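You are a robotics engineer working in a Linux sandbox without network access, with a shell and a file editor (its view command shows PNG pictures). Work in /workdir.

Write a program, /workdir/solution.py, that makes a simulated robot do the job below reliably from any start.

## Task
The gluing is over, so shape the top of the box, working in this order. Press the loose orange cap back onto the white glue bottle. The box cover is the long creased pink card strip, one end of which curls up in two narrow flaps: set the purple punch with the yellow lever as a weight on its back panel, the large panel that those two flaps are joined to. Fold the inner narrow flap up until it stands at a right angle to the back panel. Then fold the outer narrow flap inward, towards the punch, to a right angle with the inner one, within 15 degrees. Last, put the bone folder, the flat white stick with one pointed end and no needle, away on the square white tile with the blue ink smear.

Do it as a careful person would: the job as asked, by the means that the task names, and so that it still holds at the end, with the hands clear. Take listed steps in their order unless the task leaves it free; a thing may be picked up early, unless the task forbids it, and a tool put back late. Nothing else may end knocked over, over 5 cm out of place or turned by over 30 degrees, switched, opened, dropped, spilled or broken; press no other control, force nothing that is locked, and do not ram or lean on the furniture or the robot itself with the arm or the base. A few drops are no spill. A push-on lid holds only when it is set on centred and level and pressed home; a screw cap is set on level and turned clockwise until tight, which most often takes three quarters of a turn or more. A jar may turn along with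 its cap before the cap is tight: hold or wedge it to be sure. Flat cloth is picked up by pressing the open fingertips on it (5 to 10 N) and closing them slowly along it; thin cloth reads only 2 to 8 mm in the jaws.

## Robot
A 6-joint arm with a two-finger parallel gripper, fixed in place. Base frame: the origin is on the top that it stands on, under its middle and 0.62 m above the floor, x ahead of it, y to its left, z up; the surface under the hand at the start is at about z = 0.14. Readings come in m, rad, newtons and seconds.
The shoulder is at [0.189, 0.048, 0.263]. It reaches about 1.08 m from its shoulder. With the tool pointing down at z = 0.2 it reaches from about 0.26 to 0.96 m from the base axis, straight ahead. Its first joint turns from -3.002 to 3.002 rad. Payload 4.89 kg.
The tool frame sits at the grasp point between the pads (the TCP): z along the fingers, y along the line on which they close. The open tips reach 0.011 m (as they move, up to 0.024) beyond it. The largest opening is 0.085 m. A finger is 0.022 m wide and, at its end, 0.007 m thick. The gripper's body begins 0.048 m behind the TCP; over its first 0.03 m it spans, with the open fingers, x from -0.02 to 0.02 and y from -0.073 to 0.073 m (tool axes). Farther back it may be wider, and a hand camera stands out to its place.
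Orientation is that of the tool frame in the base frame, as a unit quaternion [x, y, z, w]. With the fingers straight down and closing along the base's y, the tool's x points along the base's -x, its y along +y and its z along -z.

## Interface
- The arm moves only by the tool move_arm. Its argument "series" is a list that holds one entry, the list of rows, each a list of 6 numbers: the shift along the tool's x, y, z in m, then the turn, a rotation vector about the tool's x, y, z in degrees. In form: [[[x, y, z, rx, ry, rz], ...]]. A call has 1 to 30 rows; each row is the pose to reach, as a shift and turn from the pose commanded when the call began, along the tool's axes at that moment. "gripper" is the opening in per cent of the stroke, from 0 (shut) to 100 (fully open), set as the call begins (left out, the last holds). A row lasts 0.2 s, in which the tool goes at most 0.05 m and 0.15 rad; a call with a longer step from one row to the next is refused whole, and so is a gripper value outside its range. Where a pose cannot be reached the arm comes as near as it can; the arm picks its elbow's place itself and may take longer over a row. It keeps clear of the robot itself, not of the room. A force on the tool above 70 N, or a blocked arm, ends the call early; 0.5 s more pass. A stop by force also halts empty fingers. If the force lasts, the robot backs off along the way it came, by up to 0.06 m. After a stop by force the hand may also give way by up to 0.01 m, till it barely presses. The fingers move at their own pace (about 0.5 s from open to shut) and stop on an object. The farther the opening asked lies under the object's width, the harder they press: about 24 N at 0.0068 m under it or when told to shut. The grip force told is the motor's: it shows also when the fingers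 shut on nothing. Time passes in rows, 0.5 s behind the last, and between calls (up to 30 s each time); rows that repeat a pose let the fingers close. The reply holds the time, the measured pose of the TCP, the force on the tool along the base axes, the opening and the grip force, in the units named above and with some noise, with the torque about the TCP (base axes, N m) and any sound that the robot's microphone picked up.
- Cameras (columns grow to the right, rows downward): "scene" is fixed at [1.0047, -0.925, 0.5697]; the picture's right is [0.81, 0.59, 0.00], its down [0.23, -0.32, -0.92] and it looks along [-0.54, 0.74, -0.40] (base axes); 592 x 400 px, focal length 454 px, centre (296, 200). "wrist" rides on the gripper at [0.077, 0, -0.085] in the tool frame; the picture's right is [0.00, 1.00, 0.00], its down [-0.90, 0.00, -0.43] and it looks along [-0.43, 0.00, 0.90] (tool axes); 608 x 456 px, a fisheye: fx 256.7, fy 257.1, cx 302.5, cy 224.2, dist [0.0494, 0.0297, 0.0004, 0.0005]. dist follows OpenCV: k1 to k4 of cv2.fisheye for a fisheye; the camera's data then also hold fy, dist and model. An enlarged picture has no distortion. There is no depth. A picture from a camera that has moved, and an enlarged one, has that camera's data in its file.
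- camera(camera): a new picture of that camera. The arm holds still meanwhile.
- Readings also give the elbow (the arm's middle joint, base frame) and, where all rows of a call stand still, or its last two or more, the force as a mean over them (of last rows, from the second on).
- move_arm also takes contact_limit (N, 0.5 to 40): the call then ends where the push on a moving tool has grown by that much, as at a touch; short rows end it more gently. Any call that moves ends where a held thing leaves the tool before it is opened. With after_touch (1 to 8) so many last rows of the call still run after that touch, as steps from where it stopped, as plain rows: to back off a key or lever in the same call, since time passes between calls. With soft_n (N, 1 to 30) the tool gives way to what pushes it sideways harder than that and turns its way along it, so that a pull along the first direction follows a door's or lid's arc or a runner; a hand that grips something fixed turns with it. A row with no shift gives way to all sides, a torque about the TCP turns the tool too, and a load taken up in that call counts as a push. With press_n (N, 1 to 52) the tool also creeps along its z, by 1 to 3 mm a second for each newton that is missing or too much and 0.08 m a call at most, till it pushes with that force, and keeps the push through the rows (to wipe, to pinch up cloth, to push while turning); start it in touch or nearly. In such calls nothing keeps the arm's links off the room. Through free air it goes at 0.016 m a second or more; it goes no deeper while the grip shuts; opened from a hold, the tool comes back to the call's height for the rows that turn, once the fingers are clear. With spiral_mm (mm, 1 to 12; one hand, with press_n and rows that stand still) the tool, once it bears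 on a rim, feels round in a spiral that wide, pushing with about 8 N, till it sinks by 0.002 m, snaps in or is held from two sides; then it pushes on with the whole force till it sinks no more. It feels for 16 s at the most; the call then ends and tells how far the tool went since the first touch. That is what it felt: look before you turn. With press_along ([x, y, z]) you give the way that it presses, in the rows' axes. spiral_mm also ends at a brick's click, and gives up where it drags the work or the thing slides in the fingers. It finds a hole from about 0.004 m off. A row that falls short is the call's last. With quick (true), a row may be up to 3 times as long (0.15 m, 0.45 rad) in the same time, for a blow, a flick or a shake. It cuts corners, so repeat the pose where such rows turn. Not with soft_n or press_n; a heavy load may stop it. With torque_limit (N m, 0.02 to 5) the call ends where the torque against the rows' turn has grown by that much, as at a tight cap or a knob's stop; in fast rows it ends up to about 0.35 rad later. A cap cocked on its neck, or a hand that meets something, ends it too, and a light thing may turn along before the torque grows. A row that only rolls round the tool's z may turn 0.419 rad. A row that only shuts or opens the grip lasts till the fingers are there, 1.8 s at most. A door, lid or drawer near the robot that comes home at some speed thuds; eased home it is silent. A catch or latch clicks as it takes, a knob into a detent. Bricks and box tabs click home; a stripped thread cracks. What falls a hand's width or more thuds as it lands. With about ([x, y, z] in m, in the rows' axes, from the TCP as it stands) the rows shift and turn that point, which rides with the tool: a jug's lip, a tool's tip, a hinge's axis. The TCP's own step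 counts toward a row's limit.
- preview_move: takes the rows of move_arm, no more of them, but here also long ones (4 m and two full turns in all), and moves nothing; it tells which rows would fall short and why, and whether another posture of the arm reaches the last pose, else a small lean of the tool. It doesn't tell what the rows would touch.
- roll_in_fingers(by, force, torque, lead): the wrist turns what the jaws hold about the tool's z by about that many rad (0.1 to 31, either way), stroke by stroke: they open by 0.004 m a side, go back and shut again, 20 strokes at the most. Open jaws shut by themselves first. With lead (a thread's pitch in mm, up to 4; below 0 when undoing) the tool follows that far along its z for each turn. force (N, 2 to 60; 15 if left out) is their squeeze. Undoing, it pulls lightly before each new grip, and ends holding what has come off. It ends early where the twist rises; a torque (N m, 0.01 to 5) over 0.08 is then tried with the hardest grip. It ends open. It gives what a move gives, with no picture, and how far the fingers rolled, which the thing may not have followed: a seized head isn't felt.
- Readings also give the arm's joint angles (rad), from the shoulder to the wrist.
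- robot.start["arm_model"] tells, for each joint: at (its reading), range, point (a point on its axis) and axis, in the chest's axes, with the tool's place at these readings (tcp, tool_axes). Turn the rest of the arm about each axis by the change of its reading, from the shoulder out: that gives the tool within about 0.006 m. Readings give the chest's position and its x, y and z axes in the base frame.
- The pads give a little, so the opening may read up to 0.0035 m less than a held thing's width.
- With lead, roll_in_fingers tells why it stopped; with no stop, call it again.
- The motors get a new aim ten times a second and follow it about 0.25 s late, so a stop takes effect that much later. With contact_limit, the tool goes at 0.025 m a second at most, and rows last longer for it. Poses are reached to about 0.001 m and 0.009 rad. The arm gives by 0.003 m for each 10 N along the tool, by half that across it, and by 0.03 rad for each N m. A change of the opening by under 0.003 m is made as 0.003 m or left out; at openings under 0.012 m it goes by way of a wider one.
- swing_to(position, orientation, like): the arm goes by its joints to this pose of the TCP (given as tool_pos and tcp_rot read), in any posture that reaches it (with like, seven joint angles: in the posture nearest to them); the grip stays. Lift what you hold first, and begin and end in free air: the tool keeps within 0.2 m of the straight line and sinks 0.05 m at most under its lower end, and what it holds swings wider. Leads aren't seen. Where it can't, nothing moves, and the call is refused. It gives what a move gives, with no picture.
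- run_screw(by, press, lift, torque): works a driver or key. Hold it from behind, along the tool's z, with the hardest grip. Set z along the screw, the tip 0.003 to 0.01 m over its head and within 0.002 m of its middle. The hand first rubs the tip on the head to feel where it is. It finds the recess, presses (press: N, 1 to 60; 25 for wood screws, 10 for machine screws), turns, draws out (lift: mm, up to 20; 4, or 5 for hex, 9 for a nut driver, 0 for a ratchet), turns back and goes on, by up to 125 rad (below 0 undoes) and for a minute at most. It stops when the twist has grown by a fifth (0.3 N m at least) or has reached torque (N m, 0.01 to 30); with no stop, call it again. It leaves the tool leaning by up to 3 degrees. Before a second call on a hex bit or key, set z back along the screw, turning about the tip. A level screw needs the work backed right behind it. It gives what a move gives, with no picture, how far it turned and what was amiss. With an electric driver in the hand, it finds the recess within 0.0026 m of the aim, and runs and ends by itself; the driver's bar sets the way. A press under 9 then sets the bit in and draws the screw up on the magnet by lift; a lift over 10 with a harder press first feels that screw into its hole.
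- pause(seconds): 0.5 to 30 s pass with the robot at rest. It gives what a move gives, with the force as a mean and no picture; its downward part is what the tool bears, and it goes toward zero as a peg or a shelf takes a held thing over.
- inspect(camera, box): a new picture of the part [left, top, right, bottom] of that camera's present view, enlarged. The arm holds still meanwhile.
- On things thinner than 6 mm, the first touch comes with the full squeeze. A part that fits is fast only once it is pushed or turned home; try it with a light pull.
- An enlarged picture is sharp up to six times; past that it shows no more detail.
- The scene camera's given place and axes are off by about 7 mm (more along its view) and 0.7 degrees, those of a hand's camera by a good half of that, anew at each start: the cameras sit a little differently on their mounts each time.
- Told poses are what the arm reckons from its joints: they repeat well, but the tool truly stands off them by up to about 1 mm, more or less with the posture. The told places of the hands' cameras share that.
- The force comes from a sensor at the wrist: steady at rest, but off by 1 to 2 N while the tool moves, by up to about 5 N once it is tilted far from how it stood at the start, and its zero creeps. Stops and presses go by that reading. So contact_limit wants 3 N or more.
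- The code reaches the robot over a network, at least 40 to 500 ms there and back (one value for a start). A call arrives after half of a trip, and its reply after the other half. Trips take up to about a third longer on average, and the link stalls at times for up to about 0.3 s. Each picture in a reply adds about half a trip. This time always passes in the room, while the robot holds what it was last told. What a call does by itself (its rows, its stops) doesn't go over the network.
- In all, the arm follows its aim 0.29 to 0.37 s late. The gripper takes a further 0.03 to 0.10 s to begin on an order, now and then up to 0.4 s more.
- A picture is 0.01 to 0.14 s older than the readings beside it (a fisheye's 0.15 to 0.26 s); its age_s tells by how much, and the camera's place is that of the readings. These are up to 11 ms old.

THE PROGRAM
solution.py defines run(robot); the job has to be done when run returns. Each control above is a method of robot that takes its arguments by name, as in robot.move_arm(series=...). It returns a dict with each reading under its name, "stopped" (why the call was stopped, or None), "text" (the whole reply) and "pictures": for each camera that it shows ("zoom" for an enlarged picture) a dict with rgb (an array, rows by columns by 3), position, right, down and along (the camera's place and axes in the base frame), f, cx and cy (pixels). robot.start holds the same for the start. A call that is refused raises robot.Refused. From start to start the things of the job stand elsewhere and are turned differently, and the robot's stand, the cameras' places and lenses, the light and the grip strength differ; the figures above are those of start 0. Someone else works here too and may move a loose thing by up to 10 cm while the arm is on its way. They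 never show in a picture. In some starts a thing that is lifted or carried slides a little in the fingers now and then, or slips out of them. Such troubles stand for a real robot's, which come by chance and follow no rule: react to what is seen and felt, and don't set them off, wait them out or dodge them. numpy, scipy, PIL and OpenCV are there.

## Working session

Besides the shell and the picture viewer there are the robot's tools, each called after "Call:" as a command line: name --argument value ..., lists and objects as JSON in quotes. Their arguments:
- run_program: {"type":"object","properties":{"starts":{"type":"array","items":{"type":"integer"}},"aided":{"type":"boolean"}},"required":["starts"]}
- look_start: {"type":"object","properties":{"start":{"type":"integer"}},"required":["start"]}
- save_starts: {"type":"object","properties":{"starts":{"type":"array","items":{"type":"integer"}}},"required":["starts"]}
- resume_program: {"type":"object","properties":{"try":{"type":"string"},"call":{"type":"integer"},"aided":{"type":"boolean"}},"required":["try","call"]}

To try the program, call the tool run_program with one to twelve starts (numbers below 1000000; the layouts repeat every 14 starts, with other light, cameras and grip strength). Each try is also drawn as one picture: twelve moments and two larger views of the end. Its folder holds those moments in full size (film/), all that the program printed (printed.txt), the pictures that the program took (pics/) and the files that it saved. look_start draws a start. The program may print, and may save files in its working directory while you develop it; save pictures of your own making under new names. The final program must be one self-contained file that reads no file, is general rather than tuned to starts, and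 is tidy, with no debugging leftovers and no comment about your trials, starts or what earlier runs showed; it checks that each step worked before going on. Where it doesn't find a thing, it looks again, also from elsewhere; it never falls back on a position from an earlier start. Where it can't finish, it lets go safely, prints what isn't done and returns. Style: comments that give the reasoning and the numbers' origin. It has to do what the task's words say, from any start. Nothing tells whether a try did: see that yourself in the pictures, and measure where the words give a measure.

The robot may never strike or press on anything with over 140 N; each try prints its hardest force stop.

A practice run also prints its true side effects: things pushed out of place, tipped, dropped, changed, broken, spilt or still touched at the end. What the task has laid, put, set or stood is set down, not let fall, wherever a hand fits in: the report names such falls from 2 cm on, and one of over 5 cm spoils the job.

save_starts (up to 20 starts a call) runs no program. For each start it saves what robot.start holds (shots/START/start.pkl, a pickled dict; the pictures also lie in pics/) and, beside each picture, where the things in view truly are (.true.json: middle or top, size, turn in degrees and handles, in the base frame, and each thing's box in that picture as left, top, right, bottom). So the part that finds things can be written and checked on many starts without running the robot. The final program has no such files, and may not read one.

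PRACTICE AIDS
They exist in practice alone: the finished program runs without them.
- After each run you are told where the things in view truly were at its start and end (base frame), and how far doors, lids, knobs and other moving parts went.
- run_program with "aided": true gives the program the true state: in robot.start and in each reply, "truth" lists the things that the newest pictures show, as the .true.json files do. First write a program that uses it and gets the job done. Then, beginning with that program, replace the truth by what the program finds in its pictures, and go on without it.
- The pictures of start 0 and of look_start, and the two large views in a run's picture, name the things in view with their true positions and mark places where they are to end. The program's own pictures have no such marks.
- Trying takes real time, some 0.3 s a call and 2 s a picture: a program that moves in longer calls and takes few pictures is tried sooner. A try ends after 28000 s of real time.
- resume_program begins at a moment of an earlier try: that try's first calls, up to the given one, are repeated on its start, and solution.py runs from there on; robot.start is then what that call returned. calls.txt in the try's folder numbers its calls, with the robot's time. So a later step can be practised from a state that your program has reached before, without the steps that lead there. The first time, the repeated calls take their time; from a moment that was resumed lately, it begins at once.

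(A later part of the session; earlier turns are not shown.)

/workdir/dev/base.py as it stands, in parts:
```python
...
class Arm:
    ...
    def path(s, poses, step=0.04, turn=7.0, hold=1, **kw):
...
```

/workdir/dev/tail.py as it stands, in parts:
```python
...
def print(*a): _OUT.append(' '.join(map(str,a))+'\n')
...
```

```bash
cd /workdir && python3 - <<'E'
from PIL import Image, ImageDraw
import glob, json, os
fs=sorted(glob.glob('runs/030_start63/pics/*.png'))
print([os.path.basename(f) for f in fs])
sel=[f for f in fs if os.path.basename(f)[:3] in ('109','113','115','124','126','145','148')]
ims=[(os.path.basename(f),Image.open(f).convert('RGB')) for f in sel]
ims.append(('film258',Image.open('runs/030_start63/film/09_258s.png').convert('RGB')))
ims.append(('film322',Image.open('runs/030_start63/film/10_322s.png').convert('RGB')))
W,H=608,456
o=Image.new('RGB',(3*W,3*H))
for i,(n,im) in enumerate(ims):
    im=im.copy(); ImageDraw.Draw(im).text((5,5),n,fill=(255,255,0))
    o.paste(im,((i%3)*W,(i//3)*H))
o.save('/tmp/s63_folder.png')
E
sed -n 1000,1022p solution.py; sed -n 1395,1563p solution.py
```

```text
['000_scene.png', '000_wrist.png', '004_wrist.png', '006_wrist.png', '009_wrist.png', '011_wrist.png', '014_wrist.png', '016_wrist.png', '019_wrist.png', '021_wrist.png', '029_wrist.png', '041_wrist.png', '044_wrist.png', '048_wrist.png', '052_wrist.png', '054_wrist.png', '064_wrist.png', '070_wrist.png', '073_wrist.png', '076_wrist.png', '080_wrist.png', '090_wrist.png', '094_wrist.png', '097_wrist.png', '106_wrist.png', '109_wrist.png', '113_wrist.png', '115_wrist.png', '124_wrist.png', '126_wrist.png', '128_wrist.png', '131_wrist.png', '133_wrist.png', '135_wrist.png', '139_wrist.png', '142_wrist.png', '145_wrist.png', '148_wrist.png', '157_wrist.png', '162_wrist.png',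 '165_wrist.png', '168_wrist.png']

    def approach(self, name, grip):
        """Come to 40 mm above the grip, looking from high up and again from there."""
        self.travel(self.aloft(grip.on(self.things[name])), grip.opening)
        for _ in range(2):
            self.confirm(name)
            self.arm.move(grip.on(self.things[name]).raised(0.04))
        return grip.on(self.things[name])

    def close_on(self, name, width):
        """Shut the fingers, and note how the thing sits in them: they centre and square it."""
        # Squeezing a wide thing, the tips advance and would press it onto the table.
        self.arm.set_opening(width - 0.012, rise=tip_reach(width - 0.012) - tip_reach(width))
        # The pads give by up to 3.5 mm.
        if not width - 0.006 < self.arm.opening < width + 0.004:
            raise Setback(f'the fingers closed to {self.arm.opening} m on the {name}')
        origin = self.things.pop(name)
        self.fallen.discard(name)
        thing = origin.seen_from(self.arm.hand)
        if name != 'cap':
            across = thing.axes[:, 1] * np.sign(thing.axes[1, 1])
            squaring = Rotation.align_vectors([Y], [across])[0].as_matrix()
            thing = replace(thing, axes=squaring @ thing.axes)
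    def folder_is_away(self):
        if 'folder' in self.fallen and self.folder_grip(self.things['folder']):
            return False        # what fell into its place is set down properly
        spot = self.things['tile'].local(self.things['folder'].place)
        return np.abs(spot[:2]).max() < 0.03

    def folder_grip(self, folder):
        """Across its width, near its middle; the hand may lean along it to gain reach."""
        grips = [(4e-4 * abs(pitch) + 0.2 * abs(x + 0.005) + 0.3 * abs(y) + 0.1 * (0.036 - opening)
                  + 1e-5 * abs(Pose(folder.place, folder.yaw + yaw).twist),
                  Grip(np.array([x, y, 0.0015]), yaw, pitch, opening))
                 for yaw in (0, 180) for pitch in (0, -12, 12, -24, 24, -33, 33)
                 for x in (-0.005, 0.01, -0.02, 0.022, -0.032)
                 for y, opening in ((0, 0.036), (0, 0.03), (0.003, 0.034), (-0.003, 0.034))]
        return choose(grips, lambda grip: self.room_to_take('folder', grip, folder))

    def touch_table(self, pose):
        """Bring the tips down to the pose's place until they touch, then lift them 1.5 mm.  They
        may land a little higher, on card or on a mat."""
        if not self.arm.feel(pose.raised(0.002), pose.shifted(-0.007 * Z), force=4):
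            raise Setback('the fingers found no table')
        if self.arm.pose.place[2] > pose.place[2] + 0.01:
            raise Setback('the fingers met something beside the folder')
        self.arm.move(replace(pose, place=np.r_[pose.place[:2], self.arm.pose.place[2] + 0.0015]))

    def nudge(self):
        """Where to set the shut tips behind one end of the folder, and how far to draw it in.
        That brings it nearer and turns it along the arm, so that a leaning hand can take it."""
        folder, points = self.things['folder'], cloud(self.others('folder'))
        side = np.sign(folder.axes[:, 1] @ (folder.place - SHOULDER))
        inward, options = -side * folder.axes[:, 1], []
        for x, length, pitch in itertools.product((-0.055, 0.055), (0.03, 0.05, 0.07, 0.09),
                                                  (-10, -22, -30, -37)):
            # A stick pushed at x swings about the point at which its friction balances.
            arm = np.sign(x) * np.hypot(x, FOLDER_LENGTH / 2)
            pivot = folder.world((x - arm) * X)
            swings = [turn(Z, -side * np.degrees(np.arctan(gone / arm)))
                      for gone in np.linspace(0, length, 6)]
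            stages = [replace(folder, place=pivot + swing @ (folder.place - pivot),
                              axes=swing @ folder.axes) for swing in swings]
            slack = max(Grip(np.zeros(3), yaw, -24, 0.036).on(stages[-1]).slack for yaw in (0, 180))
            behind = np.array([x, side * (FOLDER_WIDTH / 2 + 0.012), 0.0015])
            grip = Grip(behind, side * 90, pitch, 0)
            options.append((0.02 * length + 1e-4 * abs(pitch) + max(0, 0.015 - slack),
                            (grip, (length + 0.008) * inward, stages)))

        def room_for(option):
            grip, draw, stages = option
            way = between([grip.on(folder), grip.on(folder).shifted(draw)], 0.015)
            swept = min(part.gap(points, AMPLE) for part in stages[-1].parts + stages[3].parts)
            return min(self.room_to_take('folder', grip), room(way, whole_hand(0), points), swept)

        return choose(options, room_for)

    def nudge_folder(self):
        option = self.nudge()
        if option is None:
            raise Setback('the fingers cannot get at the folder')
        grip, draw, stages = option
        self.touch_table(self.approach('folder', grip))
        way = between([self.arm.pose, self.arm.pose.shifted(draw)], 0.005)
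        self.arm.follow(way, contact_limit=10)
        self.arm.move(self.arm.pose.shifted(-0.012 * unit(draw)), step=0.005)
        self.things['folder'] = stages[-1]
        self.rise()
        self.glance('folder')

    def draw_out(self):
        """Lift the folder; where the card overhangs it, slide it out first."""
        start, points = self.arm.pose.raised(0.002), cloud(self.others())
        parts = whole_hand(self.arm.opening) + self.held.thing.parts
        options = [(0.1 * length, [start, start.shifted(length * turn(Z, towards) @ X)])
                   for length in (0, 0.02, 0.04, 0.06, 0.08)
                   for towards in range(0, 360 if length else 1, 30)]

        def room_for(way):
            if way[1].slack < 0 or room(between(way, 0.005), parts, points) < 0.001:
                return -np.inf
            return room(between([way[1].raised(0.006), way[1].raised(0.045)], 0.005), parts, points)

        way = choose(options, room_for) or [start]
        self.arm.move(*way, way[-1].raised(LOW), step=0.008)

    def clutter(self):
        """Points near the tile that may be solid: no picture shows bare table through them."""
        plan, tile, points = Plan(0.006), self.things['tile'], []
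        for height in (0.015, 0.035, 0.06):
            spots = plan.points(self.table + height)
            off = np.abs(tile.local(spots)[..., :2]).max(axis=-1)
            around = (off > TILE_SIDE / 2) & (off < 0.2)
            points.append(spots[self.maybe_solid(plan, height) & around])
        return np.vstack(points)

    def tile_goal(self):
        """The middle of the tile.  The folder is longer than the tile, so it is turned the way in
        which its ends and the hand come near the least of what stands around."""
        tile, held, clutter = self.things['tile'], self.held.thing, self.clutter()
        parts = whole_hand(self.arm.opening + 0.016) + held.parts
        points = cloud(self.others('tile'))

        def room_for(goal):
            pose = pose_for(held, goal)
            return room(column(pose), parts, points) if pose.reachable else -np.inf

        options = []
        for yaw in range(0, 360, 15):
            goal = Thing('folder', tile.place + TILE_HEIGHT * Z, turn(Z, tile.yaw + yaw))
            pose = pose_for(held, goal)
            around = pose.local(clutter)
            near = sum(np.sum(part.heights(around).max(axis=1) < 0.02) for part in parts)
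            options.append((1e-4 * near + 2e-5 * abs(yaw % 90 - 45)
                            + 1e-5 * abs(pose.wound - self.arm.pose.wound), goal))
        return choose(options, room_for)

    def put_folder_away(self):
        grip = self.folder_grip(self.things['folder'])
        if grip is None:
            self.nudge_folder()
            return
        self.flaps = None       # they are checked once more at the end
        self.touch_table(self.approach('folder', grip))
        self.close_on('folder', FOLDER_WIDTH)
        self.draw_out()
        for _ in range(3):
            goal = self.tile_goal()
            if goal is None:
                raise Setback('there is no room at the tile')
            self.carry(pose_for(self.held.thing, goal).raised(LOW - TILE_HEIGHT))
            if not self.glance('tile', refine=False):
                break
        self.set_down(goal)
        self.glance('tile', 'folder')


def run(robot):
    job = Job(robot)
    steps = [('set the cap on the glue bottle', job.cap_is_set, job.set_cap),
             ('press the cap home', job.cap_is_home, job.press_cap),
             ('set the punch on the back panel', job.punch_is_on, job.set_punch),
             ('fold the inner flap up', job.inner_is_up, job.fold_inner),
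             ('fold the outer flap inward', job.outer_is_folded, job.fold_outer),
             ('put the bone folder on the tile', job.folder_is_away, job.put_folder_away)]
    attempts, due, lost = [0] * len(steps), 0, True
    while attempts[due] < 12:
        try:
            if lost:
                job.let_go()
                job.survey()
                job.flaps, lost = None, False
            # Every step is checked anew each time, as a later one may have undone it.
            for due, (_, is_done, do) in enumerate(steps):
                if not is_done():
                    do()
                    break
            else:
                job.rise()
                print('All steps are done.')
                return
        except Moved as change:
            print(f'{steps[due][0]}: planning anew, as {change} moved')
        except (Setback, robot.Refused) as trouble:
            print(f'{steps[due][0]}: {trouble}')
            lost = True
        attempts[due] += 1
    try:
        job.let_go()
    except (Setback, robot.Refused) as trouble:
        print(f'while letting go: {trouble}')
    print('Not done: ' + '; '.join(text for text, _, _ in steps[due:]))
```

View /tmp/s63_folder.png

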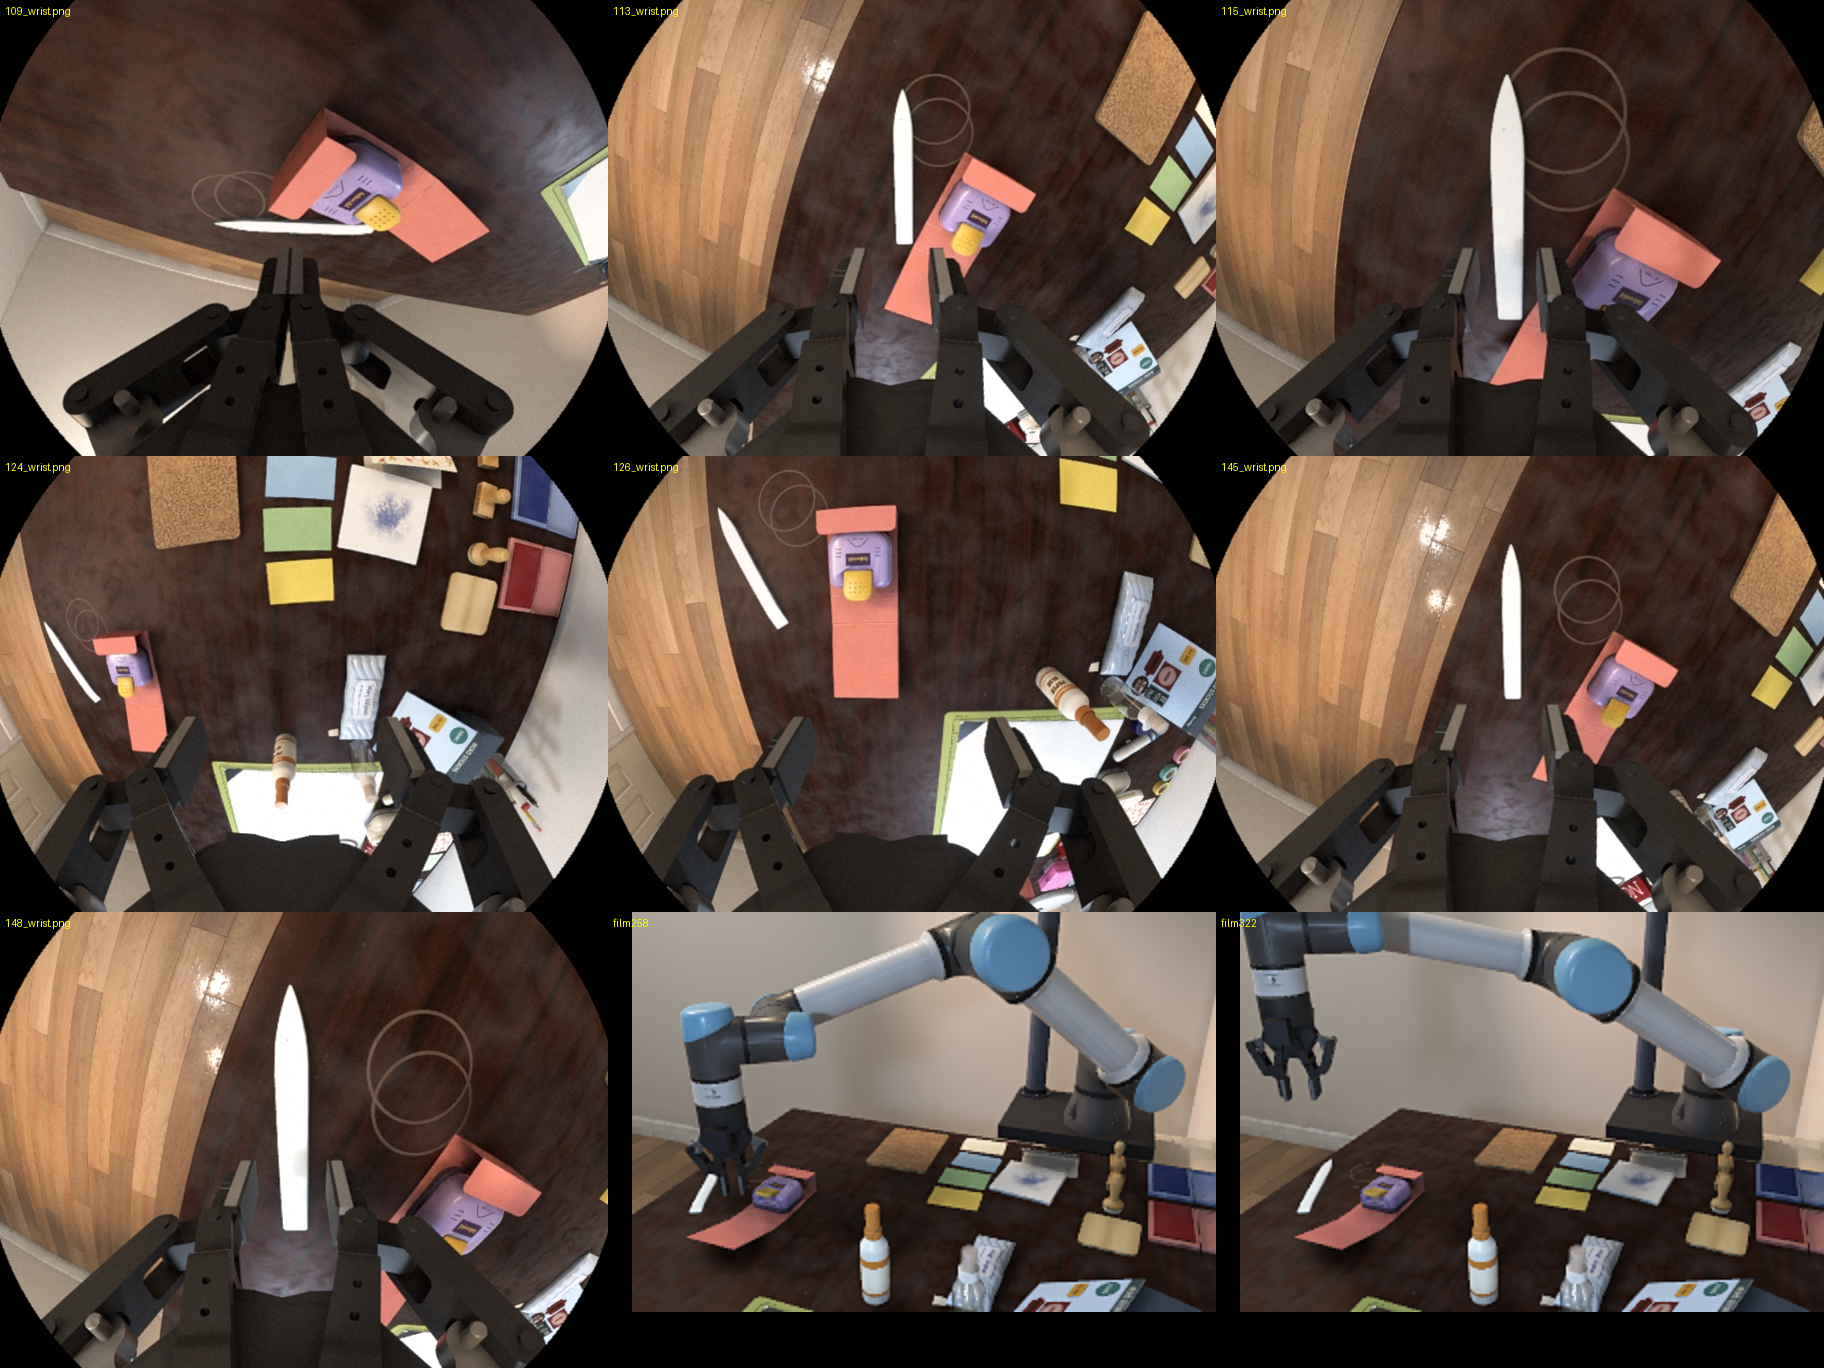

